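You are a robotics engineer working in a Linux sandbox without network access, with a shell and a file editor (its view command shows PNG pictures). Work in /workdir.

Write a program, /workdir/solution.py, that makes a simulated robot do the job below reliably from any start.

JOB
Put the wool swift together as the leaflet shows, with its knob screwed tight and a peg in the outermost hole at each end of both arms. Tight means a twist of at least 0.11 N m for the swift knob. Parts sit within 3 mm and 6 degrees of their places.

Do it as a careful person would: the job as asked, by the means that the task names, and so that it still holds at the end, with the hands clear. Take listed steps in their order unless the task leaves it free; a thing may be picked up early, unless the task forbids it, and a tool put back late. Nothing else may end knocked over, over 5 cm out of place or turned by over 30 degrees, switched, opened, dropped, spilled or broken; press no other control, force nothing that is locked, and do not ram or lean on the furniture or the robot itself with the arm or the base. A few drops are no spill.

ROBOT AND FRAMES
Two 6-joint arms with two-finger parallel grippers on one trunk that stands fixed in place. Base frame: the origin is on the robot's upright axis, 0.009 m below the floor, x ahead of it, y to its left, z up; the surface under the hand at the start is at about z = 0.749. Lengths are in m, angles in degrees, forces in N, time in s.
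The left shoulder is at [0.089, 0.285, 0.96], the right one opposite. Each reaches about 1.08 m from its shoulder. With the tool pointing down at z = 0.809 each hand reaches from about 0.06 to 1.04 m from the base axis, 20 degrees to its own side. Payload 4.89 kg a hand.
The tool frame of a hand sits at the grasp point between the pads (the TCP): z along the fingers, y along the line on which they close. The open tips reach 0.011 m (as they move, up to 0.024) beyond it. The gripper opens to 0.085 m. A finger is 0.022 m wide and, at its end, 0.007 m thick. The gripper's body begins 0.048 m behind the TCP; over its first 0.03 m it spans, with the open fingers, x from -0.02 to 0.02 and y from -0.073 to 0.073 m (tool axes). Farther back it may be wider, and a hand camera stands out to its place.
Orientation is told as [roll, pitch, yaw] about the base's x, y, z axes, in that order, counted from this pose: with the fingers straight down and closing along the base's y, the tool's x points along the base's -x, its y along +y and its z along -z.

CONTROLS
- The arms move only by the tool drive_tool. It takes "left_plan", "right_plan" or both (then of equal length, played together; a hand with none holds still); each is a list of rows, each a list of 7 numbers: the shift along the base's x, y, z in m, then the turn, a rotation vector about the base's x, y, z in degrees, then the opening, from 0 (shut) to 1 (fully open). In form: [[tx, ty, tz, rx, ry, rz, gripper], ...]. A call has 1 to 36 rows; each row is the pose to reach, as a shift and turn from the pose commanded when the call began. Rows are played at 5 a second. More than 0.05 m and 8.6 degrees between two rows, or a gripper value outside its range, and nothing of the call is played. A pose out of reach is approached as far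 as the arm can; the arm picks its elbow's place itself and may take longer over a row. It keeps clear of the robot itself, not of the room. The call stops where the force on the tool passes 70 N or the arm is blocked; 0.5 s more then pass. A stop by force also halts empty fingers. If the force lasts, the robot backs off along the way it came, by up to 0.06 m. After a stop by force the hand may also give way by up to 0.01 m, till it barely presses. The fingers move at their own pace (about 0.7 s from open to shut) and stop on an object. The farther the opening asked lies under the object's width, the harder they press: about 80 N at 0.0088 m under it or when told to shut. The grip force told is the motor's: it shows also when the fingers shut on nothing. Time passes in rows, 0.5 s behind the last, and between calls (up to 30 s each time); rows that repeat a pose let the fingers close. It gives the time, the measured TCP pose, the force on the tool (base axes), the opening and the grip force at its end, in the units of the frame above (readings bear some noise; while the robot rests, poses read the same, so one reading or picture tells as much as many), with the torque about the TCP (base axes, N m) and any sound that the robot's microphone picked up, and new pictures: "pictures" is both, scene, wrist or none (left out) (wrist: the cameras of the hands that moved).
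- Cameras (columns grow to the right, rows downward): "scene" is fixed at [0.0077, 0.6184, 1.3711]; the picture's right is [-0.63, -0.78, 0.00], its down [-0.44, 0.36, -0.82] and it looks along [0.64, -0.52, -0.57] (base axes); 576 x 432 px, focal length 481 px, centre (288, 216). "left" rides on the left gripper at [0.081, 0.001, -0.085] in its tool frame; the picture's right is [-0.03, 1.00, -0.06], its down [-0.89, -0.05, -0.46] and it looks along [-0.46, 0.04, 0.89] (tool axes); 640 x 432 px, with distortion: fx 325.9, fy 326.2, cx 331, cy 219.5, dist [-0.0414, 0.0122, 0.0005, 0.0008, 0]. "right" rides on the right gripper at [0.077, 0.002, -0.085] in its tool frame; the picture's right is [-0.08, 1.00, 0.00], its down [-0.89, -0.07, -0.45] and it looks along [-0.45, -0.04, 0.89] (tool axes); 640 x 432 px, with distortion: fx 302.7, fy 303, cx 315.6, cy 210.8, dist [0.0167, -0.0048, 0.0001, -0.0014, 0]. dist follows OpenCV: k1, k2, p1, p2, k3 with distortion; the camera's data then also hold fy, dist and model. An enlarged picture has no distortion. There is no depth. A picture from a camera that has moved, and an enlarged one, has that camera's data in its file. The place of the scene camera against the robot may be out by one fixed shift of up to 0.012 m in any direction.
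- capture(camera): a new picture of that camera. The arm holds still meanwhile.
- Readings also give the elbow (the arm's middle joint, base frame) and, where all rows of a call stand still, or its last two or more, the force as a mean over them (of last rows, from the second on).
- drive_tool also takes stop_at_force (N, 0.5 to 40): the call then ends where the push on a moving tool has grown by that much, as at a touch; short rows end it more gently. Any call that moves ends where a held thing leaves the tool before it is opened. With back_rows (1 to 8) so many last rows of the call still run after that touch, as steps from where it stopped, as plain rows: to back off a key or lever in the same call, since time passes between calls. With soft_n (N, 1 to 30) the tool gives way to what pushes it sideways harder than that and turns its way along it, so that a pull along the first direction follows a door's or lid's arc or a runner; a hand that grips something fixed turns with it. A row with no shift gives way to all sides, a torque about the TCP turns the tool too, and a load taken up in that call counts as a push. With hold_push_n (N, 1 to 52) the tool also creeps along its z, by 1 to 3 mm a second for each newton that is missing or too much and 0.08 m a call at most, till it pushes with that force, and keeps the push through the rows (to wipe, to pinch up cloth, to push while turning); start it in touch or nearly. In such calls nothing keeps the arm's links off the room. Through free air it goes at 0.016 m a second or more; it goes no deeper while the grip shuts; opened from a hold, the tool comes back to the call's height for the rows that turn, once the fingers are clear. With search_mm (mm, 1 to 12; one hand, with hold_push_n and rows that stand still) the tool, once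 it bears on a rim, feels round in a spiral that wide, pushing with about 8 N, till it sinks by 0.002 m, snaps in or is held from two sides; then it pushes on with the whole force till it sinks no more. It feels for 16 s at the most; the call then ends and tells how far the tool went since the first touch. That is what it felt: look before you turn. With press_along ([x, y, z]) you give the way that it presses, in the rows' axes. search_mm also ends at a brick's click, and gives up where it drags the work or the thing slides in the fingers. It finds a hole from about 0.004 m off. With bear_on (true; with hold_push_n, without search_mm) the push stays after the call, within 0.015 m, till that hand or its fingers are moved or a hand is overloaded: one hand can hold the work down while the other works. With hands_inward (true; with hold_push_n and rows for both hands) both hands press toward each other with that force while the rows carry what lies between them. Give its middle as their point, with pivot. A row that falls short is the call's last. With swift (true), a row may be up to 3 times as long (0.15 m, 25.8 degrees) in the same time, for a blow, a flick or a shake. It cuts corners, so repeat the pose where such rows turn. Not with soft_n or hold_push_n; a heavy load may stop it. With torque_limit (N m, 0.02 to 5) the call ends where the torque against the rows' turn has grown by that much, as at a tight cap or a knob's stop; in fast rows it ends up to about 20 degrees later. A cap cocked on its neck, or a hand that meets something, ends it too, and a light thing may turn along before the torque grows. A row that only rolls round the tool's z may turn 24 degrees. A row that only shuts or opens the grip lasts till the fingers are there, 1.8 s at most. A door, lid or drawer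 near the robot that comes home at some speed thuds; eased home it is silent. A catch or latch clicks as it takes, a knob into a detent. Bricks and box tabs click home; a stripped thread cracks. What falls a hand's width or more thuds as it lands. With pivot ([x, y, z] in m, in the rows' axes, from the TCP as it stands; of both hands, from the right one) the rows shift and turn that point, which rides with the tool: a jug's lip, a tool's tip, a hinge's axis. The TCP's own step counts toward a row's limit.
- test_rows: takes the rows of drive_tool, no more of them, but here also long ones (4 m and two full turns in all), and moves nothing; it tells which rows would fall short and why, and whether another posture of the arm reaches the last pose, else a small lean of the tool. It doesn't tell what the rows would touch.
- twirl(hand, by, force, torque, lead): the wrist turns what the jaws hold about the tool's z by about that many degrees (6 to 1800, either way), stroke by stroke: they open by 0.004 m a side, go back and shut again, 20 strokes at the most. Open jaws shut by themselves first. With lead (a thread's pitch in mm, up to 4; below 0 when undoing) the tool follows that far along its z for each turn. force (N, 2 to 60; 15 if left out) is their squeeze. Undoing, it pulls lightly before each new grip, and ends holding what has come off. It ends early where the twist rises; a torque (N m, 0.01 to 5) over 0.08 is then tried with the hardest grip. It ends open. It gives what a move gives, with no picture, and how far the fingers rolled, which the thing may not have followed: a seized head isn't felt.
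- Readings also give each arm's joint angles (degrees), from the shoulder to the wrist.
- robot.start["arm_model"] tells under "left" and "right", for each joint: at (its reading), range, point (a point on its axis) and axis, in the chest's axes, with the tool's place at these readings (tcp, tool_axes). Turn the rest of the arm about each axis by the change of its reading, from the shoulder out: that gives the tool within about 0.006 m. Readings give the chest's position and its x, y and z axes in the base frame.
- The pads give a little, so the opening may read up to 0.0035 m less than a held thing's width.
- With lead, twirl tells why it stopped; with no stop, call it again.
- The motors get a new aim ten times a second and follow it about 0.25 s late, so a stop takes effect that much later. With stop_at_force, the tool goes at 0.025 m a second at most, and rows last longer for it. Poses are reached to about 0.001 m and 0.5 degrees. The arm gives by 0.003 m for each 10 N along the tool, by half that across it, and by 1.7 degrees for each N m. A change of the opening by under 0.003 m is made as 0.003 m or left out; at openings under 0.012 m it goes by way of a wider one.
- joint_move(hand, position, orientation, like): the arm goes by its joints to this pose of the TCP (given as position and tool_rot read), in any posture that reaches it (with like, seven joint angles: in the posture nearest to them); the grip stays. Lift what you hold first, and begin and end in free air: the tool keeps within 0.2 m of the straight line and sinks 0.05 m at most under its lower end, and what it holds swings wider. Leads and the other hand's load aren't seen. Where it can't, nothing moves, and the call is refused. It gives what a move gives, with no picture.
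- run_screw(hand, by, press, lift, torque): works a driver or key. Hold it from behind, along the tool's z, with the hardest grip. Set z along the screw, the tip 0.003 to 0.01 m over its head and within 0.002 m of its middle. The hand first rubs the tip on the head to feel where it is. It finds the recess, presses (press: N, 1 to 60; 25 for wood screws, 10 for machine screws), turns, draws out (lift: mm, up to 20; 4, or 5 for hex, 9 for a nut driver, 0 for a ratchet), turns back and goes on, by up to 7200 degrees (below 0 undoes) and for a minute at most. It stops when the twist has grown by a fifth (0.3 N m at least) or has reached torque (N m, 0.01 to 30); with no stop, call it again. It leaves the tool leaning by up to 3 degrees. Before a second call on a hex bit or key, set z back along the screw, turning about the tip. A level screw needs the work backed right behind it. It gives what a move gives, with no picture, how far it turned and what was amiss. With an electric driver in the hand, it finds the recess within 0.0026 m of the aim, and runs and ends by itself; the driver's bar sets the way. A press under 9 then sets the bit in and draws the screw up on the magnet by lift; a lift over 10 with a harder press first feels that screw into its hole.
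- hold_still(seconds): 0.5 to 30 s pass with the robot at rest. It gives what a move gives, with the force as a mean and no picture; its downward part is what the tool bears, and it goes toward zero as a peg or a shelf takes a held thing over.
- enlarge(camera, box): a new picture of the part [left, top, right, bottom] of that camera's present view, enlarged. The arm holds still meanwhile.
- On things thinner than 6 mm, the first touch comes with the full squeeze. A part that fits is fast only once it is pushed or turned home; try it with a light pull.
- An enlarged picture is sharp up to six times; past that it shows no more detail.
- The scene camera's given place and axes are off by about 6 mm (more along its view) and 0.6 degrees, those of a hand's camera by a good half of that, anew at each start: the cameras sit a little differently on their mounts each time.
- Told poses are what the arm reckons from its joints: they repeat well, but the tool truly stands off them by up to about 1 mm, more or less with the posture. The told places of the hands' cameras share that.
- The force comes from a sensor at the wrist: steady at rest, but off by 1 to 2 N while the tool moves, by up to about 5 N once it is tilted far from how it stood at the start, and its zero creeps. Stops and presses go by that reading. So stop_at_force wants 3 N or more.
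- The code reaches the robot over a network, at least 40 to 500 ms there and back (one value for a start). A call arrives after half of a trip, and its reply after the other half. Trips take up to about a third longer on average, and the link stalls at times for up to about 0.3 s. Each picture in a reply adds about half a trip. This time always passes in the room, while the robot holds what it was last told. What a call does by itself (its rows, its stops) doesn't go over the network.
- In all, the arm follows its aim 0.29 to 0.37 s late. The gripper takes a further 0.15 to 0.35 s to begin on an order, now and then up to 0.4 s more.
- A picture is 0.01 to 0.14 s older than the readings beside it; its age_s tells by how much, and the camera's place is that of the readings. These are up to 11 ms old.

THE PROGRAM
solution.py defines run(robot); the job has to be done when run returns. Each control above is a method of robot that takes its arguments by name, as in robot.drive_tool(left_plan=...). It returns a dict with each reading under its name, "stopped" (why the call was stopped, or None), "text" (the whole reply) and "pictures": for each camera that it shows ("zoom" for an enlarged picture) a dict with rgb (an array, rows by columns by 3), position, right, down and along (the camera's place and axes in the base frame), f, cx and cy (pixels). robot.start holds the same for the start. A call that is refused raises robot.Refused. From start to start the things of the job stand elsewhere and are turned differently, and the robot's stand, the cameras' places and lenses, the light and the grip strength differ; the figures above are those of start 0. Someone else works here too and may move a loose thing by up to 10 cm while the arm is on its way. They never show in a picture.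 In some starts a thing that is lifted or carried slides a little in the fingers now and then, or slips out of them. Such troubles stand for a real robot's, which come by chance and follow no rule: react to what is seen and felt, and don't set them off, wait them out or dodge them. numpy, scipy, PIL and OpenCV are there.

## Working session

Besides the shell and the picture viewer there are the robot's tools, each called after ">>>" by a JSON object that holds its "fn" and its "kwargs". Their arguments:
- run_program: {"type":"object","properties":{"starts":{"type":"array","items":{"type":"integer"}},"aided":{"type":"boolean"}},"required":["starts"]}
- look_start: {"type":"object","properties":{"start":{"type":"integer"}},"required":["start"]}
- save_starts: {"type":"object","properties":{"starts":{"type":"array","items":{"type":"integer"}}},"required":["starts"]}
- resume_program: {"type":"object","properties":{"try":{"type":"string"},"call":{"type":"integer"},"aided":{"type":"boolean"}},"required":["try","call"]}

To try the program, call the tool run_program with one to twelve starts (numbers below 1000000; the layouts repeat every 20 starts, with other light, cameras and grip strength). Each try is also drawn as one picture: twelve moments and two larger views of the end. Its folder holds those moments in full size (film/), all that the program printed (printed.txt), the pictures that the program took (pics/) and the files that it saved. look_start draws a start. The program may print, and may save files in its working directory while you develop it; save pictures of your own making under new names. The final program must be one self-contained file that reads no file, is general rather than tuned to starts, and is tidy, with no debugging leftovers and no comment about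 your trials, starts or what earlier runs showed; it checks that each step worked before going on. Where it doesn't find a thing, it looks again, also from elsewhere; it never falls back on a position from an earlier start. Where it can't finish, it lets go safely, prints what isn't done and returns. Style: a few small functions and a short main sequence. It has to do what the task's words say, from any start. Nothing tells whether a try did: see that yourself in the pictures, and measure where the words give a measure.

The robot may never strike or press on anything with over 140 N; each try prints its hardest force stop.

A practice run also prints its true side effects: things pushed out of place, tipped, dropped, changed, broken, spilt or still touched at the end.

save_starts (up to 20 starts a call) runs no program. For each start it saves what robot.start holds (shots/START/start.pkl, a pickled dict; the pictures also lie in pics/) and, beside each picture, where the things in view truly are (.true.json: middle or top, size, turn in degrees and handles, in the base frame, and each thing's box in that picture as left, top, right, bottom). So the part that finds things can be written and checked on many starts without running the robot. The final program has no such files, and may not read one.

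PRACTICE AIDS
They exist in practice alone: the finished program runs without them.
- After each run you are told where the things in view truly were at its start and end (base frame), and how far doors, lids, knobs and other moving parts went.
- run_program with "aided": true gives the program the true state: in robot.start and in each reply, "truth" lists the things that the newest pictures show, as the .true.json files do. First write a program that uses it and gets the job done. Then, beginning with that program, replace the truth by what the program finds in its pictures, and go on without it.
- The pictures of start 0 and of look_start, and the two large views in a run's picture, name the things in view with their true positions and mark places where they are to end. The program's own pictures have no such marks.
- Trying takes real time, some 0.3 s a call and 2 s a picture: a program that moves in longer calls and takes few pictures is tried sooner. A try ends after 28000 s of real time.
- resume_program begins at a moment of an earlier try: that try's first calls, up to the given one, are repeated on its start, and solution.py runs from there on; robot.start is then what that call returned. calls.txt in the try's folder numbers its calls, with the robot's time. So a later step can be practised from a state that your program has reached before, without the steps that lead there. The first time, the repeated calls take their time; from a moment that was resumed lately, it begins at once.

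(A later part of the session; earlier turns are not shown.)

```bash
cd /workdir && wc -l src/*.py && cat src/a_head.py src/e_hand.py src/f_bench.py
```

```text
   88 src/a_head.py
  141 src/b_shapes.py
  134 src/c_fit.py
  128 src/d_map.py
  193 src/e_hand.py
  229 src/f_bench.py
  184 src/g_handling.py
   93 src/g_zfallen.py
  203 src/h_job.py
   70 src/z_debug.py
 1463 total
"""Put the wool swift together: feet, spacer, washer, arms, washer, knob and four pegs.

The hand cameras map the table. Each part is measured by fitting its outline to close-ups, where
it lies and again in the fingers, and is then lowered under a force guard. Units: m, degrees, N.
"""
from contextlib import suppress
from dataclasses import dataclass, replace
from functools import partial
from itertools import product

import cv2
import numpy as np
from scipy import ndimage
from scipy.optimize import least_squares
from scipy.spatial import cKDTree
from scipy.spatial.transform import Rotation

MM = 0.001
UP = np.array([0.0, 0.0, 1.0])
FULL_OPENING = 0.085
FINGER_TIP = 0.024      # how far the tips reach beyond the TCP
FINGER_GAP = 0.008      # left between a thing and each opened finger
PITCH = 1.25 * MM       # of the spindle's thread
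LEAN = 35               # how far a hand on the table can lean to its camera's side
TIGHT = 0.25            # N m, well over the twist asked for

# The kit's proportions in mm; the cameras measure its actual scale. Length, width and height:
SIZES = {
    "spindle foot": (260, 44, 20), "cross foot": (260, 44, 20), "spindle": (8, 8, 72),
    "lower arm": (420, 32, 16), "upper arm": (420, 32, 16), "arm end": (40, 32, 16), "inner hole": (40, 32, 16),
    "peg block": (200, 50, 23), "block end": (50, 50, 23), "washer rest": (110, 44, 8),
    "spacer": (40, 40, 34), "fallen spacer": (40, 34, 40), "washer": (32, 32, 5), "fallen washer": (32, 6, 25),
    "knob": (31, 31, 22), "fallen knob": (32, 24, 25), "peg": (16, 16, 95), "fallen peg": (110, 13, 15),
}
BORE, TENON, INNER_CIRCLE, PEG_CIRCLE, WASHER_POST = 4.45, 15, 130, 190, 16
# Round things: their corners (radius, depth) from the top down, and the rims and walls that show.
PROFILES = {
    "spindle": ([(2.9, 0), (4, 1.2), (4, 10)], [0, 1], [1]),
    "spacer": ([(20, 0.9), (20, 33.5)], [0, 1], [0]),
    "washer": ([(16, 0.5), (16, 4.6)], [0, 1], []),
    "knob": ([(13.1, 0), (17, 3.2), (17, 16.2), (11, 18), (11, 22), (4, 22.01)], [0, 1, 2, 4, 5], []),
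    "peg": ([(4, 0), (8.5, 5.1), (8.5, 11.4), (6.5, 16), (6.5, 85.5), (7.4, 88.8), (7.4, 95), (4, 95.01), (4, 109)],
            [0, 1, 6, 8], [1, 3, 5]),
}
# The angles from upright at which round parts may come to rest after a fall.
TILTS = {"washer": (0, 25, 50, 90), "spacer": (0, 90), "knob": (0, 90, 180), "peg": (75, 90, 105)}
FEET, ARMS = ("spindle foot", "cross foot"), ("lower arm", "upper arm")
BARS = FEET + ARMS
STACK = (*FEET, "spacer", "washer", *ARMS, "washer", "knob")


class Trouble(Exception):
    """A step did not work as it should."""


class Slip(Trouble):
    """A part has left the fingers."""


def wrap(angle, period=360):
    return (angle + period / 2) % period - period / 2


def spin(vector):
    return Rotation.from_rotvec(vector, degrees=True).as_matrix()


def axes(roll, pitch, yaw):
    return Rotation.from_euler("xyz", [roll, pitch, yaw], degrees=True).as_matrix()


def heading(yaw):
    return spin(yaw * UP)[:, 0]


def bearing(vector):
    return np.degrees(np.arctan2(vector[1], vector[0]))


def span(vectors):
    """Level length."""
    return np.hypot(vectors[..., 0], vectors[..., 1])


def box_points(low, high, pitch=6 * MM):
    sides = [np.linspace(a, b, int(np.ceil((b - a) / pitch)) + 1) for a, b in zip(low, high)]
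    return np.stack(np.meshgrid(*sides), -1).reshape(-1, 3)


# ---------------------------------------------------------------- hands

LENS = np.array([-0.08, 0.0, 0.085])    # roughly, in the tool's axes, whose z is taken to point up
WRIST = 0.242                           # behind the TCP


class Hand:
    """An arm with its gripper and camera, and the thing that it holds."""

    def __init__(self, robot, side):
        self.robot, self.side = robot, side
        self.shoulder = np.add(robot.start["arm_model"][side]["point"][0], robot.start["chest position"])
        self.sign = np.sign(self.shoulder[1])
        self.mount, self.opening, self.shut, self.held = np.zeros(6), FULL_OPENING, False, None
        self.read(robot.start)
        self.first_tool, self.first_view = self.tool, View(robot.start["pictures"][side], self.mount)

    def read(self, reply):
        pos, rot, self.width, self.force, self.torque = (np.array(reply[f"{self.side}_{name}"]) for name in (
            "position", "tool_rot", "width", "ft_force", "wrist_torque"))
        tool = Thing("tool", pos, axes(*rot))
        self.held, self.tool = self.held and self.held.moved_with(self.tool, tool), tool

    def spare_reach(self, places, axis=UP):
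        """How much farther out than these places the tool could go."""
        wrist = places + WRIST * axis - self.shoulder
        return np.hypot(np.sqrt(0.817 ** 2 - wrist[..., 2] ** 2) + 0.1, 0.133) - 0.006 - span(wrist)

    def easy_yaw(self, pos):
        """The tool's yaw at this place with the wrist in the middle of its range."""
        out = pos - self.shoulder
        return bearing(out) + self.sign * np.degrees(np.arcsin(0.133 / span(out)))

    def coordinates(self, tool):
        roll, pitch, yaw = Rotation.from_matrix(tool.rot).as_euler("xyz", degrees=True)
        middle = self.easy_yaw(tool.pos)
        return np.array([*tool.pos, roll, pitch, middle + np.clip(wrap(yaw - middle), -174, 174)])

    def drive(self, rows, **options):
        """Play rows of shifts and turns, and tell whether they were stopped."""
        plan = [[*map(float, row), 0 if self.shut else float(self.opening / FULL_OPENING)] for row in rows]
        reply = self.robot.drive_tool(**{f"{self.side}_plan": plan}, **options)
        self.read(reply)
        if self.held and (self.width < 0.7 * self.held.size[1] or "left the tool" in str(reply["stopped"])):
            lost, self.held = self.held, None
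            raise Slip(f"the {lost.kind} slipped out of the fingers")
        return bool(reply["stopped"])

    def way_to(self, tool, step):
        """The straight way to a pose, bent inwards where it would lead out of reach."""
        start, end = self.coordinates(self.tool), self.coordinates(tool)
        count = int(max(np.linalg.norm((end - start)[:3]) / step, np.linalg.norm((end - start)[3:]) / 7.5)) + 1
        way = np.linspace(start, end, count + 1)[[*range(count + 1), count]]
        out = (way[1:, :3] - self.shoulder) * (1, 1, 0)
        spare = self.spare_reach(way[1:, :3], Rotation.from_euler("xyz", way[1:, 3:], degrees=True).apply(UP))
        way[1:, :3] += out * (np.minimum(spare, 0) / span(out))[:, None]
        return way

    def sweep(self, tool):
        """Points that the gripper and its load pass on the way to a pose."""
        points = box_points((-0.1, -0.05, 0), (0.01, 0.05, 0), 0.02)
        if self.held:
            points = np.vstack([points, self.tool.local(self.held.bulk())])
        return np.array([row[:3] + points @ axes(*row[3:]).T for row in self.way_to(tool, 0.02)])

    def go(self, tool, step=0.04, **options):
        way = self.way_to(tool, step)
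        per_call = 36 if np.ptp(way[:, 5]) < 160 else 20
        for first in range(0, len(way) - 1, per_call):
            leg = way[first:first + per_call + 1]
            turns = Rotation.from_euler("xyz", leg[:, 3:], degrees=True)
            rows = np.hstack([leg[:, :3] - leg[0, :3], (turns * turns[0].inv()).as_rotvec(degrees=True)])
            if self.drive(rows[1:], **options):
                if "stop_at_force" not in options:
                    raise Trouble(f"the {self.side} hand was blocked")
                return True
        return False

    def feel_to(self, tool, force=5, step=0.003):
        """Move slowly to a pose, and tell whether something was touched on the way."""
        return self.go(tool, step, stop_at_force=force)

    def swing(self, angle, about, step, **options):
        """Turn about an upright axis through a point."""
        angles = np.linspace(0, angle, int(abs(angle) / step) + 2)[1:]
        pivot = ((about - self.tool.pos) * (1, 1, 0)).tolist()
        return self.drive(np.outer(angles, np.eye(6)[5]), pivot=pivot, **options)

    def aim(self, target, tolerance):
        """Shift the held thing till its lower end is over the point that target() gives.

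        The arm lands a little off each time and leaves out very small moves, so each correction goes
        by way of a step aside. Lastly it is told to be where it is, or it may yet jump on the way down.
        """
        for count in range(1, 30):
            miss = (target() - self.held.base) * (1, 1, 0)
            if span(miss) + 0.5 * MM / count < tolerance:
                self.drive([(*(miss / count - miss), 0, 0, 0)])
                return
            self.drive([(*(miss / count + (aside, 0, 0)), 0, 0, 0) for aside in (0.006, 0.006, 0, 0)])

    def shut_on(self, thing):
        """Grip a thing. The pads square it up between them, but leave its pitch as it is."""
        self.shut = True
        self.drive(np.zeros((4, 6)))
        if abs(self.width - thing.size[1]) > 4.5 * MM:
            raise Trouble(f"the fingers did not close on the {thing.kind}")
        pitch = Rotation.from_matrix(self.tool.rot.T @ thing.rot).as_rotvec(degrees=True) * (0, 1, 0)
        place = self.tool.placed(self.tool.local(thing.pos) * (1, 0, 1))
        self.held = replace(thing, pos=place, rot=self.tool.rot @ spin(pitch))

    def release(self):
        self.shut, self.held = False, None
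        self.drive(np.zeros((4, 6)))

    def bringing(self, goal):
        """The tool's pose that brings the held thing to the goal."""
        return self.tool.moved_with(self.held, goal)

    def rise(self, z):
        if self.tool.pos[2] < z - 0.003:
            self.go(self.tool.raised(z - self.tool.pos[2]), 0.025)

    def park(self):
        home = Thing("tool", np.array([0.42, 0.6 * self.sign, 1.08]), np.eye(3))
        if np.linalg.norm(home.pos - self.tool.pos) > 0.02:
            self.rise(1.03)
            self.go(home)

    def look(self, thing):
        """A close-up of a thing."""
        frames = {"spindle": (0, 15), "peg": (32, 41), "fallen peg": (8, 65), **dict.fromkeys(BARS, (8, 50))}
        depth, radius = frames.get(thing.kind, (8, 35))
        point = self.first_tool.placed(self.tool.local(thing.placed(-depth * MM * UP)))
        middle = np.array(self.first_view.rgb.shape[1::-1]) / 2
        half = middle * np.clip(radius * self.first_view.pixels_per_mm(point) / middle[1], 1 / 6, 1)
        centre = np.clip(self.first_view.project(point), half, 2 * middle - half)
        box = [int(value) for value in (*(centre - half), *(centre + half))]
        return View(self.robot.enlarge(camera=self.side, box=box)["pictures"]["zoom"], self.mount)

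    def overview(self):
        """The camera's whole picture, down to where the fingers begin."""
        view = View(self.robot.capture(camera=self.side)["pictures"][self.side], self.mount)
        tips = self.tool.placed(np.array([(-0.012, y, -0.015) for y in (-0.05, 0.05)]))
        view.rgb = view.rgb[:int(view.project(tips)[:, 1].min())]
        return view


def grip_pose(thing):
    """The tool as it holds a thing across its y axis."""
    tip_height = {"washer": -1, "spacer": 12, "knob": 4.5}.get(thing.kind, 3.5) * MM
    height = -12 * MM if thing.kind == "peg" else FINGER_TIP + tip_height - thing.size[2]
    return Thing("tool", thing.placed(np.array([43 * (thing.kind in BARS) * thing.mm, 0, height])), thing.rot)


def gripper_bulk(tool, thing):
    """Points that fill the gripper as it is opened round a thing, the camera with its line of sight, and the wrist."""
    half = thing.size[1] / 2 + FINGER_GAP
    boxes = [((-0.011, -half - 0.008, -FINGER_TIP), (0.011, half + 0.008, 0.014)),
             ((-0.015, -half - 0.026, 0.02), (0.015, half + 0.026, 0.048)),
             ((-0.02, -0.07, 0.055), (0.02, 0.07, 0.08)), ((-0.11, -0.03, 0.068), (-0.06, 0.03, 0.09)),
             ((-0.038, -0.04, 0.1), (0.038, 0.04, 0.18)), ((-0.08, -0.11, 0.22), (0.08, 0.11, 0.26))]
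    points = tool.placed(np.concatenate([box_points(low, high, 0.011) for low, high in boxes]))
    return np.concatenate([points, np.linspace(thing.pos, tool.placed(LENS), 12)])


def viewpoint(point, rot, distance, side):
    """A tool pose from which the camera sees a point past the fingers, from that far above it."""
    return Thing("tool", point + rot @ (np.array([-0.3, side, 1]) * distance - LENS), rot)


def calibrate(hand, end):
    """Find how the camera sits on the hand from looks at an arm's end, and return that end."""
    views, pixels, values = [], [], np.zeros(9)

    def misses(trial):
        hand.mount[:] = trial[:6]
        hole = end.pos + trial[6:] * MM
        gaps = [(view.project(hole) - pixel) / view.pixels_per_mm(hole) for view, pixel in zip(views, pixels)]
        return np.concatenate([np.ravel(gaps) / 0.12, trial / (4, 4, 4, 0.4, 0.4, 0.4, 8, 8, 8)])
    for roll, yaw, distance, side in ((0, 0, 0.42, 0), (0, 0, 0.27, 0.6), (-25, 0, 0.29, 0), (0, 85, 0.24, 0),
                                      (0, 0, 0.23, 0), (0, -85, 0.24, 0), (25, 0, 0.29, 0), (0, 0, 0.27, -0.6)):
        guess = replace(end, pos=end.pos + values[6:] * MM)
        hand.go(viewpoint(guess.pos, axes(roll, 0, yaw), distance, side))
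        views.append(hand.look(guess))
        pixels.append(views[-1].project(measure(views[-1:], guess, shift=(6, 6, 0), turn=(0, 0, 1), scale=2).pos))
        values = least_squares(misses, values).x
    if abs(misses(values)[:-9]).max() > 10:
        hand.mount[:] = 0
        raise Trouble("the looks at an arm's end did not agree")
    return measure(views, guess, shift=(1, 1, 1), turn=(0, 0, 1), scale=2)


# ---------------------------------------------------------------- what lies where

class Bench:
    """The hands, the table, the things on it, and the parts that are already in the swift."""

    def __init__(self, robot):
        self.hands = [Hand(robot, "left"), Hand(robot, "right")]
        self.swift, self.loose, self.mistaken, self.tight = [], [], [], False
        self.level = self.scale = self.map = self.clutter = self.room = self.taken_from = None

    @property
    def spindle(self):
        return self.swift[0].beside("spindle", z=SIZES["spindle"][2])

    def lying(self, *kinds):
        return [thing for thing in self.loose if thing.kind in kinds]

    def forget(self, thing):
        self.loose = [other for other in self.loose if other is not thing]

    def shift_swift(self, before, after, first=0):
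        self.swift[first:] = [part.moved_with(before, after) for part in self.swift[first:]]

    def find(self, kind):
        """The best match on the map, in reach, that is neither a known thing nor an earlier mistake."""
        places = self.map.busy
        reach = np.max([hand.spare_reach(places + self.level * UP) for hand in self.hands], 0)
        if not np.any(reach > -0.05):
            raise Trouble(f"no {kind} was seen")
        known = [thing for thing in self.swift + self.loose if thing.kind != "washer rest" or "washer" not in kind]
        known += [thing for thing in self.mistaken if thing.kind == kind]
        scales = [self.scale] if self.scale else np.arange(0.88, 1.14, 0.015)
        thing = self.map.find(kind, places[reach > -0.05], scales, known)
        return thing.beside(kind, z=WASHER_POST * (kind == "washer"))


def overviews(hands, aside):
    """Pictures of the whole table."""
    views = []
    for hand in hands:
        hand.park()
    for hand in hands:
        for x, y, pitch in ((0.46, 0.45, 6), (0.46, 0.15, 6), (0.62, 0.15, 0),
                            (0.76, 0.15, -14), (0.76, 0.45, -14), (0.62, 0.45, 0)):
            hand.go(Thing("tool", np.array([x, y * hand.sign + aside, 1.14]), axes(0, pitch, 0)))
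            views.append(hand.overview())
        hand.park()
    return views


def take_bearings(bench, views):
    """Calibrate both cameras, which also gives the table's height and the kit's scale."""
    bench.level = parts_level(views) - 0.01
    bench.map = TableMap(views, bench.level)
    bench.loose = []
    for kind in ARMS:
        bench.loose.append(bench.find(kind))
    ends, seen = [end for arm in bench.loose for end in arm_ends(arm)], []
    for hand in bench.hands:
        seen.append(calibrate(hand, min(ends, key=lambda end: abs(hand.spare_reach(end.pos) - 0.3))))
        hand.park()
    bench.level, bench.scale = np.mean([(end.base[2], end.scale) for end in seen], 0)


def find_parts(bench):
    """Find the parts that are not yet in the swift, and what they stand on. The plainest come first."""
    order = (*ARMS, *FEET, "peg block", "washer", "spacer", "knob")
    blocks, bench.loose = bench.lying("peg block"), bench.lying("washer rest")
    for kind in sorted((*STACK[len(bench.swift):], "peg block"), key=order.index):
        thing = bench.find(kind)
        unmoved = [block for block in blocks if kind == block.kind and span(block.pos - thing.pos) < 0.035]
        bench.loose += unmoved or [thing]
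        if len(bench.lying("washer")) == 2 and not bench.lying("washer rest"):
            one, other = (washer.pos for washer in bench.lying("washer"))
            rest = Thing("washer rest", (one + other) / 2, spin(bearing(one - other) * UP), bench.scale)
            bench.loose.append(rest.standing_at(bench.level))
    block = bench.lying("peg block")[0]
    bench.loose += [block.beside("peg", x, SIZES["peg"][2]).turned(30) for x in (-75, -25, 25, 75)]


def follow_arms(bench, views):
    """Find how far the arms on the swift have turned."""
    arms = [part for part in bench.swift if part.kind in ARMS]
    if arms:
        found = TableMap(views, arms[0].base[2]).find("lower arm", arms[0].pos * [(1, 1, 0)], [bench.scale])
        turned = arms[0].turned(wrap(found.yaw - arms[0].yaw, 180 / len(arms)))
        bench.shift_swift(arms[0], turned, STACK.index("lower arm"))


def survey(bench, aside):
    """Map the table anew. The pictures are taken so far aside from their usual places."""
    views = overviews(bench.hands, aside)
    if not bench.scale:
        take_bearings(bench, views)
    bench.map = TableMap(views, bench.level, bench.map.inland > 0.01)
    if len(bench.swift) == 1:
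        bench.swift.clear()
    follow_arms(bench, views)
    find_parts(bench)
    bench.mistaken.clear()
    bench.clutter = bench.map.clutter(bench.swift + bench.loose)
    bench.room = np.minimum(cKDTree(bench.clutter[:, :2]).query(GRID[..., :2], distance_upper_bound=0.3)[0], 0.3)


def peg_in(hole):
    return hole.beside("peg", z=SIZES["peg"][2])


def arm_ends(arm):
    return [arm.turned(angle).beside("arm end", PEG_CIRCLE) for angle in (0, 180)]


# ---------------------------------------------------------------- planning

def ways_round(thing):
    """The turns of a thing that make no difference to it and suit the fingers."""
    step = {"spacer": 15, "washer": 15, "knob": 45}.get(thing.kind, 180)
    return [replace(thing, rot=thing.rot @ spin(angle * UP)) for angle in range(0, 360, step)]


def strain(hand, tool):
    """How awkward a pose is for the arm and its wrist. Leaning towards the shoulder brings the forearm low."""
    spare = hand.spare_reach(tool.pos + 0.03 * UP, tool.rot[:, 2])
    wrist = abs(wrap(tool.yaw - hand.easy_yaw(tool.pos)))
    inward = -tool.rot[:, 2] @ heading(hand.easy_yaw(tool.pos))
    return max(0, 2 - 200 * spare) ** 2 + max(0, wrist - 155) - spare + wrist / 300 + 5 * max(0, inward)


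def awkwardness(bench, part):
    """A function that rates a hand's hold on the part, in some pose, by the room round it and the strain."""
    others = [thing.bulk() for thing in bench.swift + bench.loose if thing is not part]
    obstacles = cKDTree(np.concatenate([bench.clutter, *others]))

    def cost(hand, pose, tool=None):
        tool = tool or grip_pose(pose)
        gaps = obstacles.query(gripper_bulk(tool, pose), distance_upper_bound=0.02)[0]
        return np.sum(np.clip(1 - gaps / 0.02, 0, 1) ** 3) + strain(hand, tool)
    return cost


def plan_grip(bench, part, seat=None):
    """The hand, and the ways round, in which a part is best taken and put on its seat."""
    cost = awkwardness(bench, part)
    plans = [(hand, *(min(ways_round(pose), key=partial(cost, hand)) for pose in (part, seat or part)))
             for hand in bench.hands]
    return min(plans, key=lambda plan: sum(cost(plan[0], way) for way in plan[1:]))


def seats(foot):
    """The place of each part of the stack, given the spindle foot."""
    tops = np.cumsum([SIZES[kind][2] * (kind not in (*FEET, "upper arm")) for kind in STACK])
    turns = {"cross foot": 90, "lower arm": 45, "upper arm": 135}
    return [foot.beside(kind, z=top).turned(turns.get(kind, 0)) for kind, top in zip(STACK, tops)]


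def margins(bar):
    """The things that must not lie under or beside this bar of the swift, with the extra room that they need."""
    if bar.kind in ARMS:
        wanted = {"upper arm": 0.005, "washer": 0.035, "knob": 0.035, "peg": 0.018}
    else:
        wanted = dict.fromkeys((*STACK[2:], "washer rest", "peg block"), 0) | {"cross foot": 0.008, "knob": 0.01}
    return {kind: margin for kind, margin in wanted.items() if kind != bar.kind and bar.kind in BARS}


def lack(room):
    """A cost that rises steeply as the room to spare runs out. Moving a part costs about 1."""
    return np.exp(2 - room / 0.006)


def crowding(room, places, bar):
    """For each place, the lack of room round the bar if it lay there."""
    axis = np.linspace(-0.5, 0.5, 25)[:, None] * (bar.size[0] - bar.size[1] / 2, 0, 0)
    return lack(on_map(room, places, axis, bar.yaw).min(1) - bar.size[1] / 2)


def best_pose(bench, part, hands, cost):
    """The pose of a part on the table that costs least, of those in reach of the hands."""
    places = np.vstack([part.pos, GRID[::4, ::4][bench.map.inland[::4, ::4] > 0.03] + part.pos[2] * UP])
    spare = np.min([hand.spare_reach(places + 0.15 * UP) for hand in hands], 0)
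    places, spare, turns = places[spare > 0], spare[spare > 0], np.arange(-90, 90, 5)
    way = span(places - part.pos) + abs(turns[:, None]) / 500
    costs = [cost(places, part.turned(turn)) for turn in turns] + lack(spare - 0.03) + way + (way > 0)
    turn, place = np.unravel_index(np.argmin(costs), costs.shape)
    if costs.min() > 300:
        raise Trouble(f"there is no room for the {part.kind}")
    return replace(part.turned(turns[turn]), pos=places[place])


def choose_site(bench, foot):
    """A pose for the spindle foot with room for the swift, its holes in reach and few parts in the way."""
    rooms = {thing: thing.distance(GRID) for thing in bench.loose}
    hand = max(bench.hands, key=lambda each: each.spare_reach(bench.lying("peg block")[0].pos))

    def costs(places, pose):
        yield crowding(np.min([rooms[peg] for peg in bench.lying("peg")], 0) - 0.09, places, pose.beside("knob"))
        for bar in seats(pose):
            for thing in bench.lying(*margins(bar)):
                cost = crowding(rooms[thing] - margins(bar)[thing.kind], places, bar)
                yield np.minimum(cost, 1) if thing.kind in (*BARS, "spacer", "knob") else cost
            if bar.kind in FEET:
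                yield crowding(np.minimum(bench.room, bench.map.inland + 0.015), places, bar)
            if bar.kind in ARMS:
                yield crowding(bench.room - 0.01, places, bar)
                yield from (lack(hand.spare_reach(places + end.raised(0.11).pos - pose.pos)) for end in arm_ends(bar))
    return best_pose(bench, foot, bench.hands, lambda places, pose: sum(costs(places, pose)))


def in_the_way(bench, seat):
    return [thing for thing in bench.lying(*margins(seat)) if thing.kind in STACK
            and crowding(thing.distance(GRID) - margins(seat)[thing.kind], seat.pos[None], seat)[0] > 1.5]


def free_place(bench, part, hand, site):
    """The nearest pose for a part that is clear of all things and of the swift that is to stand on the site."""
    rooms = [thing.distance(GRID) - 0.01 for thing in bench.loose + bench.swift if thing is not part]
    rooms += [thing.distance(GRID) - 0.06 for thing in bench.lying("peg")]
    rooms += [bar.distance(GRID) - margins(bar)[part.kind] for bar in seats(site) if part.kind in margins(bar)]
    room = np.min([bench.room - 0.05, bench.map.inland + 0.005, *rooms], 0)
    return best_pose(bench, part, [hand], lambda places, pose: crowding(room, places, pose))


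def open_place(bench, hand):
    """The place on the table where this hand has most room to lean."""
    places = GRID + bench.level * UP
    rooms = [thing.distance(places) - (thing.pos[2] - bench.level) for thing in bench.loose + bench.swift]
    rooms += [bench.room - 0.18, bench.map.inland - 0.04, hand.spare_reach(places) - 0.15]
    return places.reshape(-1, 3)[np.argmax(np.min(rooms, 0))]
```

```bash
cd /workdir && cat src/g_handling.py src/g_zfallen.py
```

```text
# ---------------------------------------------------------------- handling parts

# Shifts (mm) along and across the fingers and turns (degrees) to try where a part catches.
WIGGLES = [(0, 0, 0), (0.5, 0, 0.7), (-0.5, 0, -0.7), (0, 0.5, 1.4), (0, -0.5, -1.4),
           (1.1, 0, 0), (-1.1, 0, 0), (0, 1.1, 0), (0, -1.1, 0)]


def travel(bench, hand, pose, ray=UP):
    """Move to where a ray from a pose is high enough to pass over the kit, and if need be over the leaflet."""
    for other in bench.hands:
        if other is not hand:
            other.park()
    hang = np.linalg.norm(hand.tool.pos - hand.held.base) + 0.01 if hand.held else FINGER_TIP
    for top in (max(thing.pos[2] for thing in bench.loose + bench.swift), bench.level + 0.25):
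        goal = replace(pose, pos=pose.pos + ray * (top + hang + 0.02 - pose.pos[2]))
        if on_map(bench.room, np.zeros((1, 3)), hand.sweep(goal)[:, ::3].reshape(-1, 3), 0).min() > 0.02:
            break
    hand.rise(goal.pos[2])
    hand.go(goal)


def descend(hand, pose):
    if hand.feel_to(pose, step=0.005):
        raise Trouble(f"the {hand.side} hand met something on its way down")


def side_view(bench, hand, thing, yaw, side):
    near, far = (viewpoint(thing.pos, spin(yaw * UP), distance, 0.3 * side) for distance in (0, 1))
    travel(bench, hand, near, far.pos - near.pos)
    return hand.look(thing)


def side_views(bench, hand, thing, yaw):
    """Two close-ups of a thing, which together also tell its height."""
    return [side_view(bench, hand, thing, yaw, side) for side in (-1, 1)]


def yaw_doubt(thing):
    """How far a thing may be turned from where it is expected, as far as that shows."""
    return 0, 0, 15 if thing.kind == "knob" else 1.5 * (thing.kind in BARS)


def lobe_turns(thing):
    """The thing and, if it is the knob, the same turned by half a lobe."""
    return [thing, thing.turned(22.5)] if thing.kind == "knob" else [thing]


def look_alikes(kind):
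    return next(kinds for kinds in (FEET, ARMS, [kind]) if kind in kinds)


def resting(bench, part, place, tilt, yaw):
    """The part as it rests on the table with its middle over a place and its top tilted away from the yaw."""
    part = replace(part, rot=axes(0, -tilt, yaw))
    part = replace(part, pos=part.pos + place - part.middle)
    return part.raised(bench.level - part.bulk()[:, 2].min())


def crooked(views, peg):
    """A peg that has dropped back askew into its hole, and how well the views show that."""
    rots = [axes(0, -18, yaw) for yaw in range(0, 360, 30)]
    guesses = [replace(peg, pos=peg.pos + (rot[:, 2] - UP) * peg.size[2] + 6 * MM * UP, rot=rot) for rot in rots]
    peg, support = best_fit(views, guesses, shift=(6, 6, 2), turn=(4, 4, 0))
    return peg.pitched(), support


def identify(bench, thing, seat=None):
    """Measure a thing that the map shows, and tell it from its twin. None if it is not there."""
    hand, way, _ = plan_grip(bench, thing, seat)
    views = side_views(bench, hand, thing, way.yaw)
    guesses = [replace(pose, kind=kind) for pose in lobe_turns(thing) for kind in look_alikes(thing.kind)]
    if thing.kind in ("washer", "knob"):
        guesses.append(resting(bench, thing, thing.pos, 180 * (thing.kind == "knob"), 0))
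    part, support = best_fit(views, guesses, shift=(5 if thing.kind in STACK else 8, 4, 1), turn=yaw_doubt(thing))
    if thing.kind == "peg" and support < 0.5:
        part, support = crooked(views, thing)
    bench.forget(thing)
    if support < (0.35 if part.kind in BARS else 0.43) or part.tilt > 90:
        bench.mistaken += [thing] * (thing.kind in STACK)
        return None
    for twin in bench.lying(part.kind):
        twin.kind = thing.kind
    bench.loose.append(part)
    return part


def locate(bench, kind, seat=None):
    """The loose part of this kind that lies nearest to the swift."""
    def rank(thing):
        return thing.kind != kind, min((other.distance(thing.pos) for other in bench.swift), default=0)
    for thing in sorted(bench.lying(*look_alikes(kind)), key=rank):
        part = identify(bench, thing, seat)
        if part and part.kind == kind:
            return part
    return recover(bench, kind)


def reach_round(bench, hand, part):
    """Bring the open fingers round a part, making sure that it is still there. Returns it as last seen."""
    tool = grip_pose(part)
    hand.opening = part.size[1] + 2 * FINGER_GAP
    travel(bench, hand, tool)
    descend(hand, tool.raised(part.pos[2] + FINGER_TIP + 0.012 - tool.pos[2]))
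    part = measure([hand.look(part)], part, shift=(2, 2, 0), turn=yaw_doubt(part))
    descend(hand, grip_pose(part))
    return part


def fetch(bench, part, seat):
    """Take a loose part. Returns the hand that holds it, and the seat turned to suit that hand."""
    hand, way, seat = plan_grip(bench, part, seat)
    hand.shut_on(reach_round(bench, hand, way))
    bench.forget(part)
    if part.base[2] < bench.level + 0.035:
        bench.taken_from = hand.held
    return hand, seat


def check_hold(hand):
    """Measure how the part sits in the fingers. It counts as having slid only if that fits clearly better."""
    part, views = hand.held, [hand.look(hand.held)]
    firm, support = fit(part, views, (2, 0.5, 1), (0.5, 1.5 * (part.kind not in BARS), 0.3))
    sunk = [part.raised(-depth) for depth in (0, 0.01, 0.02) if depth < part.size[2]]
    slid, rival = best_fit(views, sunk, shift=(7, 0.5, 6), turn=(0.5, 7, 0.3))
    hand.held = (part, firm, slid)[np.argmax([0.3, support, rival - 0.12])]


def poise(hand, entry):
    """Bring the held part, however it sits in the fingers, to a little above the pose in which it enters its place."""
    descend(hand, hand.bringing(entry.raised(0.03)))
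    check_hold(hand)
    descend(hand, hand.bringing(entry.raised(0.012)))


def lower(hand, z):
    """Lower the held part till it rests, and tell whether its lower end got down to the height z."""
    gap, before = hand.held.base[2] - z, np.inf
    with suppress(Slip):
        while 2.5 * MM < gap < before - 2 * MM:
            hand.feel_to(hand.tool.raised(-gap - 5 * MM))
            gap, before = hand.held.base[2] - z, gap
    return gap < 5 * MM or not hand.held


def put(bench, hand, seat, z):
    """Lower the held part on to its seat, over or into something that begins at the height z."""
    travel(bench, hand, hand.bringing(seat))
    for x, y, turn in WIGGLES:
        entry = seat.standing_at(z).changed(np.array([x, y, 0, 0, 0, turn, 0]))
        poise(hand, entry)
        hand.aim(lambda: entry.base, 0.55 * MM)
        if lower(hand, seat.base[2]):
            return
        hand.rise(hand.bringing(entry).pos[2] + 0.03)
    raise Trouble(f"the {seat.kind} did not go down to its place")


def set_down(bench, hand, place):
    """Put the held part on the table, or back on its rest."""
    put(bench, hand, place, place.base[2] + (TENON * place.mm if place.kind == "peg" else 0.003))
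    hand.release()
    bench.loose.append(place)


def clear_way(bench, seat, site):
    """Set aside the parts that lie where a bar of the swift has to go."""
    for thing in in_the_way(bench, seat):
        part = identify(bench, thing)
        if not part:
            raise Trouble(f"the {thing.kind} is no longer where it was")
        set_down(bench, *fetch(bench, part, free_place(bench, part, plan_grip(bench, part)[0], site)))


def let_go(bench):
    """Put back what a hand still holds, or failing that lay it down where it is, and open the fingers."""
    for hand in bench.hands:
        if hand.held:
            with suppress(Trouble):
                set_down(bench, hand, bench.taken_from)
        if hand.held:
            lower(hand, bench.level)
        hand.release()



# ---------------------------------------------------------------- fallen parts

def find_fallen(bench, hand, spot):
    """The round part that lies at a spot on the map, whichever way up. None if there is none."""
    views = side_views(bench, hand, spot, hand.easy_yaw(spot.pos))
    part = replace(spot, kind=spot.kind.split()[-1])
    guesses = [resting(bench, part, spot.pos, tilt, spot.yaw + yaw) for tilt in TILTS[part.kind]
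               for yaw in range(0, 360, 30 if tilt % 180 and part.kind != "peg" else 180)]
    along = max(6, SIZES[part.kind][2] / 8)
    part, _ = best_fit(views, guesses, shift=(6, 6, along), turn=np.add((6, 6, 0), yaw_doubt(part)))
    part, support = fit(part, views, shift=(1, 1, 1), turn=np.add((2, 2, 0), yaw_doubt(part)))
    return part if support > 0.48 else None


def leaning_grips(bench, part, lean):
    """The poses in which the tool can hold a fallen part, leaning so far to its camera's side and the part's top."""
    rot = axes(0, -lean, bearing(part.rot[:, 1]) - 90)
    for along in ((25,) if lean else (25, 0, -25)) if part.kind == "peg" else (0,):
        tool = Thing("tool", part.middle + along * part.mm * part.rot[:, 2] + 0.016 * rot[:, 2], rot)
        yield tool.raised(max(0, bench.level + 2.5 * MM - gripper_bulk(tool, part)[:, 2].min()))


def take_fallen(bench, hand, part, lean):
    """Grip a fallen part across its axis. The finger tips may come down on what it lies on."""
    part = part.pitched()
    tool = min(leaning_grips(bench, part, lean), key=partial(awkwardness(bench, part), hand, part))
    tippy = [thing.bulk() for thing in bench.swift if thing.kind in (*ARMS, "peg")]
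    if tippy and cKDTree(np.concatenate(tippy)).query(gripper_bulk(tool, part)[:-12])[0].min() < 0.005:
        raise Trouble(f"the fallen {part.kind} lies too close to the swift")
    hand.opening = part.size[1] + 2 * FINGER_GAP
    travel(bench, hand, tool)
    descend(hand, tool.raised(0.012))
    if hand.feel_to(tool):
        hand.go(hand.tool.raised(0.004))
    hand.shut_on(part)
    bench.taken_from = hand.held


def tip_over(bench, hand, tilt):
    """Lay the held part down at an open place with this tilt, and see how it has come to rest."""
    cost, place = awkwardness(bench, None), open_place(bench, hand)
    goal = min((resting(bench, hand.held, place, tilt, yaw) for yaw in range(0, 360, 15)), key=lambda pose: sum(
        cost(hand, pose, tool) for tool in (hand.bringing(pose), *leaning_grips(bench, pose, LEAN))))
    travel(bench, hand, hand.bringing(goal))
    hand.feel_to(hand.bringing(goal), step=0.005)
    hand.release()
    return find_fallen(bench, hand, Thing(f"fallen {goal.kind}", goal.middle, hand.tool.upright().rot, goal.scale))


def put_in_block(bench, hand):
    """Stand the held peg in a hole at one end of the block."""
    cost, block = awkwardness(bench, None), bench.lying("peg block")[0]

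    def seats_in(end):
        return [peg_in(end).turned(angle) for angle in range(0, 360, 15)]

    def rating(seat):
        return cost(hand, seat, hand.bringing(seat))
    end = min((block.turned(angle).beside("block end", 75) for angle in (0, 180)),
              key=lambda end: min(map(rating, seats_in(end))))
    end = measure(side_views(bench, hand, end, hand.easy_yaw(end.pos)), end, shift=(6, 6, 1), turn=(0, 0, 2))
    set_down(bench, hand, min(seats_in(end), key=rating))
    return identify(bench, bench.loose[-1])


def stand_up(bench, hand, part):
    """Get a fallen part upright. The hand can lean only one way where it lies, so it is moved to an open place."""
    kind = part.kind
    for lean in (0, LEAN, LEAN, LEAN):
        if part and part.tilt > 6:
            take_fallen(bench, hand, part, lean)
            if kind != "peg":
                part = tip_over(bench, hand, max(0, part.tilt - lean - (90 - LEAN)))
            else:
                part = put_in_block(bench, hand) if lean else tip_over(bench, hand, 90)
    if not part or part.tilt > 6:
        raise Trouble(f"the fallen {kind} could not be stood up")
    bench.forget(part)
    bench.loose.append(part.upright())
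    return bench.loose[-1]


def recover(bench, kind):
    """Look for a part of this kind that has fallen over, and stand it up."""
    for _ in range(3 * (kind in TILTS)):
        spot = bench.find(f"fallen {kind}")
        hand = plan_grip(bench, spot, bench.lying("peg block")[0] if kind == "peg" else None)[0]
        if part := find_fallen(bench, hand, spot):
            return stand_up(bench, hand, part)
        bench.mistaken.append(spot)
    raise Trouble(f"no {kind} was seen")
```

```bash
cd /workdir && cat src/h_job.py; cat build.sh; ls runs | tail -5
```

```text
# ---------------------------------------------------------------- the job

# Where to aim a peg (mm): out along the arm, as it catches more easily on the hole's inner side, and across it.
PEG_AIMS = [(0.15, 0), (0.3, 0), (0.2, 0.4), (0.2, -0.4), (0, 0), (0.2, 0.8), (0.2, -0.8)]


def seesaw(bench, thing, way):
    """The poses of a thing on an arm's end as a peg's weight tips that end down (1) or up (-1)."""
    hub = bench.swift[STACK.index("lower arm")]
    axis = way * heading(bearing(thing.pos - hub.pos) + 90)
    return [thing.moved_with(hub, replace(hub, rot=spin(angle * axis) @ hub.rot)) for angle in (0, 1.6, 3.2)]


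def inspect(bench, seat, hand):
    """The part that sits on this seat, as measured in close-ups from one side or, failing that, another."""
    poses, sway = (seesaw(bench, seat, 1), 8) if seat.kind == "peg" else (lobe_turns(seat), 3)
    for yaw in (seat.yaw, hand.easy_yaw(seat.pos) + 60):
        part, support = best_fit(side_views(bench, hand, seat, yaw), poses, shift=(sway, sway, 2), turn=yaw_doubt(seat))
        if support > 0.35 and any(abs(part.pos[2] - pose.pos[2]) < 3 * MM for pose in poses):
            return part
    raise Trouble(f"the {seat.kind} does not sit in its place")


def set_up_foot(bench):
    """Stand the spindle foot where there is room for the whole swift."""
    locate(bench, "lower arm")
    foot = locate(bench, "spindle foot")
    site = choose_site(bench, foot)
    clear_way(bench, site, site)
    if not np.allclose(site.placed(np.eye(3)), foot.placed(np.eye(3))):
        hand, site = fetch(bench, foot, site)
        put(bench, hand, site, bench.level + 0.003)
        hand.release()
        foot = inspect(bench, site, hand)
    bench.forget(foot)
    bench.swift.append(foot)


def next_seat(bench):
    seat = seats(bench.swift[0])[len(bench.swift)]
    if seat.kind == "knob":
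        return seat.standing_at(bench.spindle.pos[2] - 4 * MM)
    return replace(seat, rot=bench.swift[-1].turned(90).rot) if seat.kind == "upper arm" else seat


def wound_back(hand, knob):
    """The knob, turned so that the hand on it has a whole stroke ahead."""
    return knob.turned(hand.easy_yaw(knob.pos) + 162 - knob.yaw)


def stroke(hand):
    """Turn the held knob as far as the wrist goes, and tell whether it is tight. The push keeps the feet still."""
    resisted = any(hand.swing(-157.5, hand.held.pos, 4.5, hold_push_n=20, torque_limit=0.08) for _ in range(2))
    for _ in range(8 * resisted):
        if hand.torque[2] < TIGHT:
            hand.swing(-3, hand.held.pos, 0.8, hold_push_n=20)
    tight = hand.torque[2] >= TIGHT
    hand.drive(np.zeros((5, 6)), hold_push_n=2)
    return tight


def add_part(bench):
    """Put the next part of the stack on the spindle."""
    seat = next_seat(bench)
    part = locate(bench, seat.kind, seat)
    clear_way(bench, seat, bench.swift[0])
    hand, seat = fetch(bench, part, seat)
    if seat.kind == "knob":
        seat = wound_back(hand, seat)
    tip = measure(side_views(bench, hand, bench.spindle, seat.yaw), bench.spindle, shift=(3, 3, 0.7))
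    seat = seat.moved_with(bench.spindle, tip)
    bench.shift_swift(bench.spindle, tip)
    put(bench, hand, seat, tip.pos[2])
    if seat.kind == "knob" and hand.held:
        stroke(hand)
    hand.release()
    bench.swift.append(inspect(bench, seat, hand))


def tighten(bench):
    """Screw the knob down stroke by stroke."""
    hand, knob, _ = plan_grip(bench, bench.swift[-1])
    knob = wound_back(hand, reach_round(bench, hand, knob))
    for _ in range(12):
        hand.go(grip_pose(knob))
        hand.shut_on(knob)
        tight = stroke(hand)
        knob = replace(knob, pos=hand.held.pos * (1, 1, 0) + (knob.pos[2] - PITCH * 315 / 360) * UP)
        hand.release()
        if tight:
            break
    else:
        raise Trouble("the knob did not come tight")
    bench.swift[-1] = inspect(bench, seats(bench.swift[0])[-1], hand)
    bench.tight = True


def find_hole(bench, hand, level_hole, yaw):
    """An arm's hole as it is now. Its height comes from two clear looks along the arm, between which it may swing."""
    looks = []
    for side in (-1, 1, 2, -2):
        view = side_view(bench, hand, level_hole, yaw, side)
        hole, support = best_fit([view], seesaw(bench, level_hole, -1), shift=(4, 15, 1), turn=(0, 0, 5))
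        if support > 0.6 and all(span(view.eye - eye) > 0.05 for eye, _ in looks):
            looks.append((view.eye, hole.pos))
        if len(looks) == 2:
            ways = np.column_stack([eye - seen for eye, seen in looks] + [hole.rot[:, 1]])
            pos = hole.pos + ways[:, 1] * np.linalg.solve(ways, looks[0][1] - hole.pos)[1]
            slope = np.degrees((pos - level_hole.pos)[2] / span(pos - bench.spindle.pos))
            return replace(hole, pos=pos, rot=axes(0, -slope, hole.yaw))
    raise Trouble("an arm's hole was not seen where it should be")


def sight(hand, hole):
    """Measure the held peg's tip and the hole under it in one picture."""
    views = [hand.look(hole.raised(0.02))]
    hand.held = measure(views, hand.held, shift=(0.5, 0.5, 0))
    return measure(views, hole, shift=(1.5, 2, 1), turn=(0, 0, 0.5))


def enters(hand, hole, depth):
    """Sink the held peg's tip and tell whether it is in the hole. On the rim it tips the arm with hardly any force."""
    hand.feel_to(hand.tool.raised(hole.pos[2] - depth - hand.held.base[2]), step=0.001)
    seen, support = best_fit([hand.look(hole.raised(0.02))], (hole, hole.raised(-depth)), shift=(0.3, 0.3, 3))
    return support > 0.2 and abs(seen.pos[2] - hole.pos[2]) < 0.42 * depth


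def set_peg(bench, level_hole):
    """Stand a peg in a hole of an arm, which the peg opposite may have raised."""
    seat = peg_in(level_hole).turned(90)
    hand, seat = fetch(bench, locate(bench, "peg", seat), seat)
    hand.go(hand.tool.raised(0.02), 0.001)
    bench.swift.append(seat)
    for outward, across in PEG_AIMS:
        hole = find_hole(bench, hand, level_hole, seat.yaw)
        seat.pos = np.array([*hole.pos[:2], min(hole.pos[2], level_hole.pos[2] + 2 * MM) + seat.size[2]])
        travel(bench, hand, hand.bringing(seat))
        poise(hand, seat.standing_at(hole.pos[2]))
        hole = sight(hand, hole)
        hand.aim(lambda: sight(hand, hole).placed(np.array([outward, across, 0]) * MM), 0.3 * MM)
        if all(enters(hand, hole, depth * MM) for depth in (3.5, 6, 9.5)):
            hand.feel_to(hand.tool.raised(seat.pos[2] + 1.5 * MM - hand.held.pos[2]), step=0.0015)
            hand.release()
            return
        hand.go(hand.tool.raised(0.02), 0.001)
    raise Trouble("a peg did not go into its hole")


def empty_ends(bench):
    """The ends of the arms that have no peg, the upper arm's first. Pegs that were set earlier are looked at again."""
    for peg in bench.swift[len(STACK):]:
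        try:
            inspect(bench, peg, plan_grip(bench, peg)[0])
        except Trouble:
            bench.swift.remove(peg)
            bench.loose.append(peg)
    ends = [end for arm in bench.swift[::-1] if arm.kind in ARMS for end in arm_ends(arm)]
    return [end for end in ends if all(end.distance(peg.pos) > 0 for peg in bench.swift[len(STACK):])]


def set_pegs(bench):
    """A lone peg at its end would tip the upper arm, so one of the lower arm's pegs first serves as a counterweight."""
    inner_hole = bench.swift[STACK.index("upper arm")].turned(180).beside("inner hole", INNER_CIRCLE)
    while ends := empty_ends(bench):
        if len(bench.swift) == len(STACK):
            set_peg(bench, inner_hole)
        for end in ends[:-2]:
            set_peg(bench, end)
        bench.swift = [part for part in bench.swift if inner_hole.distance(part.pos) > 0]
        bench.loose.append(peg_in(inner_hole).turned(90))
        for end in ends[-2:]:
            set_peg(bench, end)


def assemble(bench):
    """Do whatever is left of the job."""
    if not bench.swift:
        set_up_foot(bench)
    while len(bench.swift) < len(STACK):
        add_part(bench)
    if not bench.tight:
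        tighten(bench)
    set_pegs(bench)


def run(robot):
    bench = Bench(robot)
    for aside in (0, 0.04, -0.04, 0.02, -0.02, 0.06, -0.06, 0):
        try:
            survey(bench, aside)
            assemble(bench)
            break
        except (Trouble, robot.Refused) as trouble:
            print(f"Trouble: {trouble}.")
            let_go(bench)
    else:
        steps = [f"fit the {kind}" for kind in STACK[len(bench.swift):]] + ["tighten the knob"] * (not bench.tight)
        print("Not done:", *steps, "set all four pegs", sep="\n- ")
    for hand in bench.hands:
        hand.park()
    for hand in bench.hands:
        hand.go(hand.first_tool)
cd /workdir; cat src/[a-y]_*.py src/z_debug.py > solution.py; python -c "import ast;ast.parse(open('solution.py').read())"; wc -l solution.py
049_start118
049_start121
049_start122
049_start5019
049_start5024
```

```bash
cd /workdir && sh build.sh && python work/names.py; cat src/z_debug.py
```

```text
1463 solution.py
undefined set()
unused set() {'_eye', '_'}
long [1407, 1408, 1416, 1451, 1455, 1461, 1463]


# ================================================================ development only
import pickle, time, traceback
np.set_printoptions(precision=4, suppress=True, linewidth=200)
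_log = open("log.txt", "w"); _rec = {"fits": [], "surveys": []}
def log(*a): print(*a, file=_log, flush=True)
def _meta(v): return ({k: x for k, x in v.picture.items() if k != "rgb"}, v.mount.copy(), len(v.rgb))
def _t(t): return (t.kind, t.pos.copy(), t.rot.copy(), t.scale)
_fit = fit
def fit(thing, views, *a, **kw):
    kw.update(zip(("shift", "turn", "scale"), a))
    t, q = _fit(thing, views, **kw)
    log("  FIT %d %s n=%d q=%.2f" % (len(_rec["fits"]), thing.kind, len(views), q), t.pos, "d", np.round(thing.local(t.pos) * 1000, 1),
        "r", np.round(Rotation.from_matrix(thing.rot.T @ t.rot).as_rotvec(degrees=True), 1), "yaw %.1f s %.3f" % (t.yaw, t.scale))
    _rec["fits"].append((_t(thing), [_meta(v) for v in views], kw, _t(t), q, traceback.extract_stack()[-2].name))
    return t, q
_drive = Hand.drive
def _logged_drive(self, rows, **kw):
    try: return _drive(self, rows, **kw)
    finally:
        r = self.reply
        log("%4d %6.1f %s n=%d" % (self.robot.calls, r["time_s"], self.side[0], len(rows)), self.tool.pos, r[self.side + "_tool_rot"], "w%.1f" % (self.width * 1000), "F", self.force, "Tz", self.torque[2],
            {k: v for k, v in kw.items() if k != "pivot"} or "", (r["stopped"] or "")[:110])
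Hand.drive = _logged_drive
_read = Hand.read
def _kept_read(self, reply): self.reply = reply; _read(self, reply)
Hand.read = _kept_read
_map_init = TableMap.__init__
def _kept_map(self, views, z, *a): _rec["surveys"].append(([_meta(v) for v in views], z)); _map_init(self, views, z, *a)
TableMap.__init__ = _kept_map
_find = TableMap.find
def _logged_find(self, kind, *a):
    t = _find(self, kind, *a); log("  MAP", kind, t.pos, "yaw %.0f score %.2f" % (t.yaw, self.score)); return t
TableMap.find = _logged_find
_calibrate = calibrate
def calibrate(hand, hole):
    p = _calibrate(hand, hole); log("CAL", hand.side, hand.mount, p.pos, p.scale); return p
class _Counted:
    def __init__(self, robot): self.r, self.calls, self.start, self.Refused = robot, 0, robot.start, robot.Refused
    def __getattr__(self, name):
        def call(**kw):
            self.calls += 1
            r = getattr(self.r, name)(**kw)
            for t in r.get("truth") or []:
                line = (t["name"], t["centre"], t["yaw"], t["tilt"], t["foot_top_z"])
                if str(line) not in _truths: _truths.add(str(line)); log("      TRUTH", *line)
            for k in r:
                if "sound" in k or "heard" in k: log("   SOUND", r[k]); print(self.calls, "sound", r[k])
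            return r
        return call
_truths = set()
def _traced(name):
    f = globals()[name]
    def g(bench, *a, **kw):
        log("==", name, *[getattr(x, "kind", getattr(x, "side", x)) for x in a], "call", bench.hands[0].robot.calls)
        if name in ("add_part", "set_peg", "straighten_arms"):
            _rec.setdefault("states", {})[bench.hands[0].robot.calls] = (name, bench.level, bench.scale, [h.mount.copy() for h in bench.hands], [_t(t) for t in bench.swift], [_t(t) for t in bench.loose])
        try: return f(bench, *a, **kw)
        except Trouble as t: log("!! TROUBLE in", name, t); raise
    globals()[name] = g
for _n in "survey locate fetch set_down put tighten inspect check_pegs set_peg add_part let_go set_up_foot stand_up take_fallen tip_over put_in_block find_fallen".split():
    if _n in globals(): _traced(_n)
_run = run
def run(robot):
    t0 = time.time(); robot = _Counted(robot)
    try: _run(robot)
    except Exception as e: print("CRASH", repr(e)[:300], [(f.name, f.lineno) for f in traceback.extract_tb(e.__traceback__)][1:]); log(traceback.format_exc())
    finally:
        pickle.dump(_rec, open("rec.pkl", "wb")); print("calls", robot.calls, "real %.0f s" % (time.time() - t0), "cpu %.0f" % time.process_time())
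```

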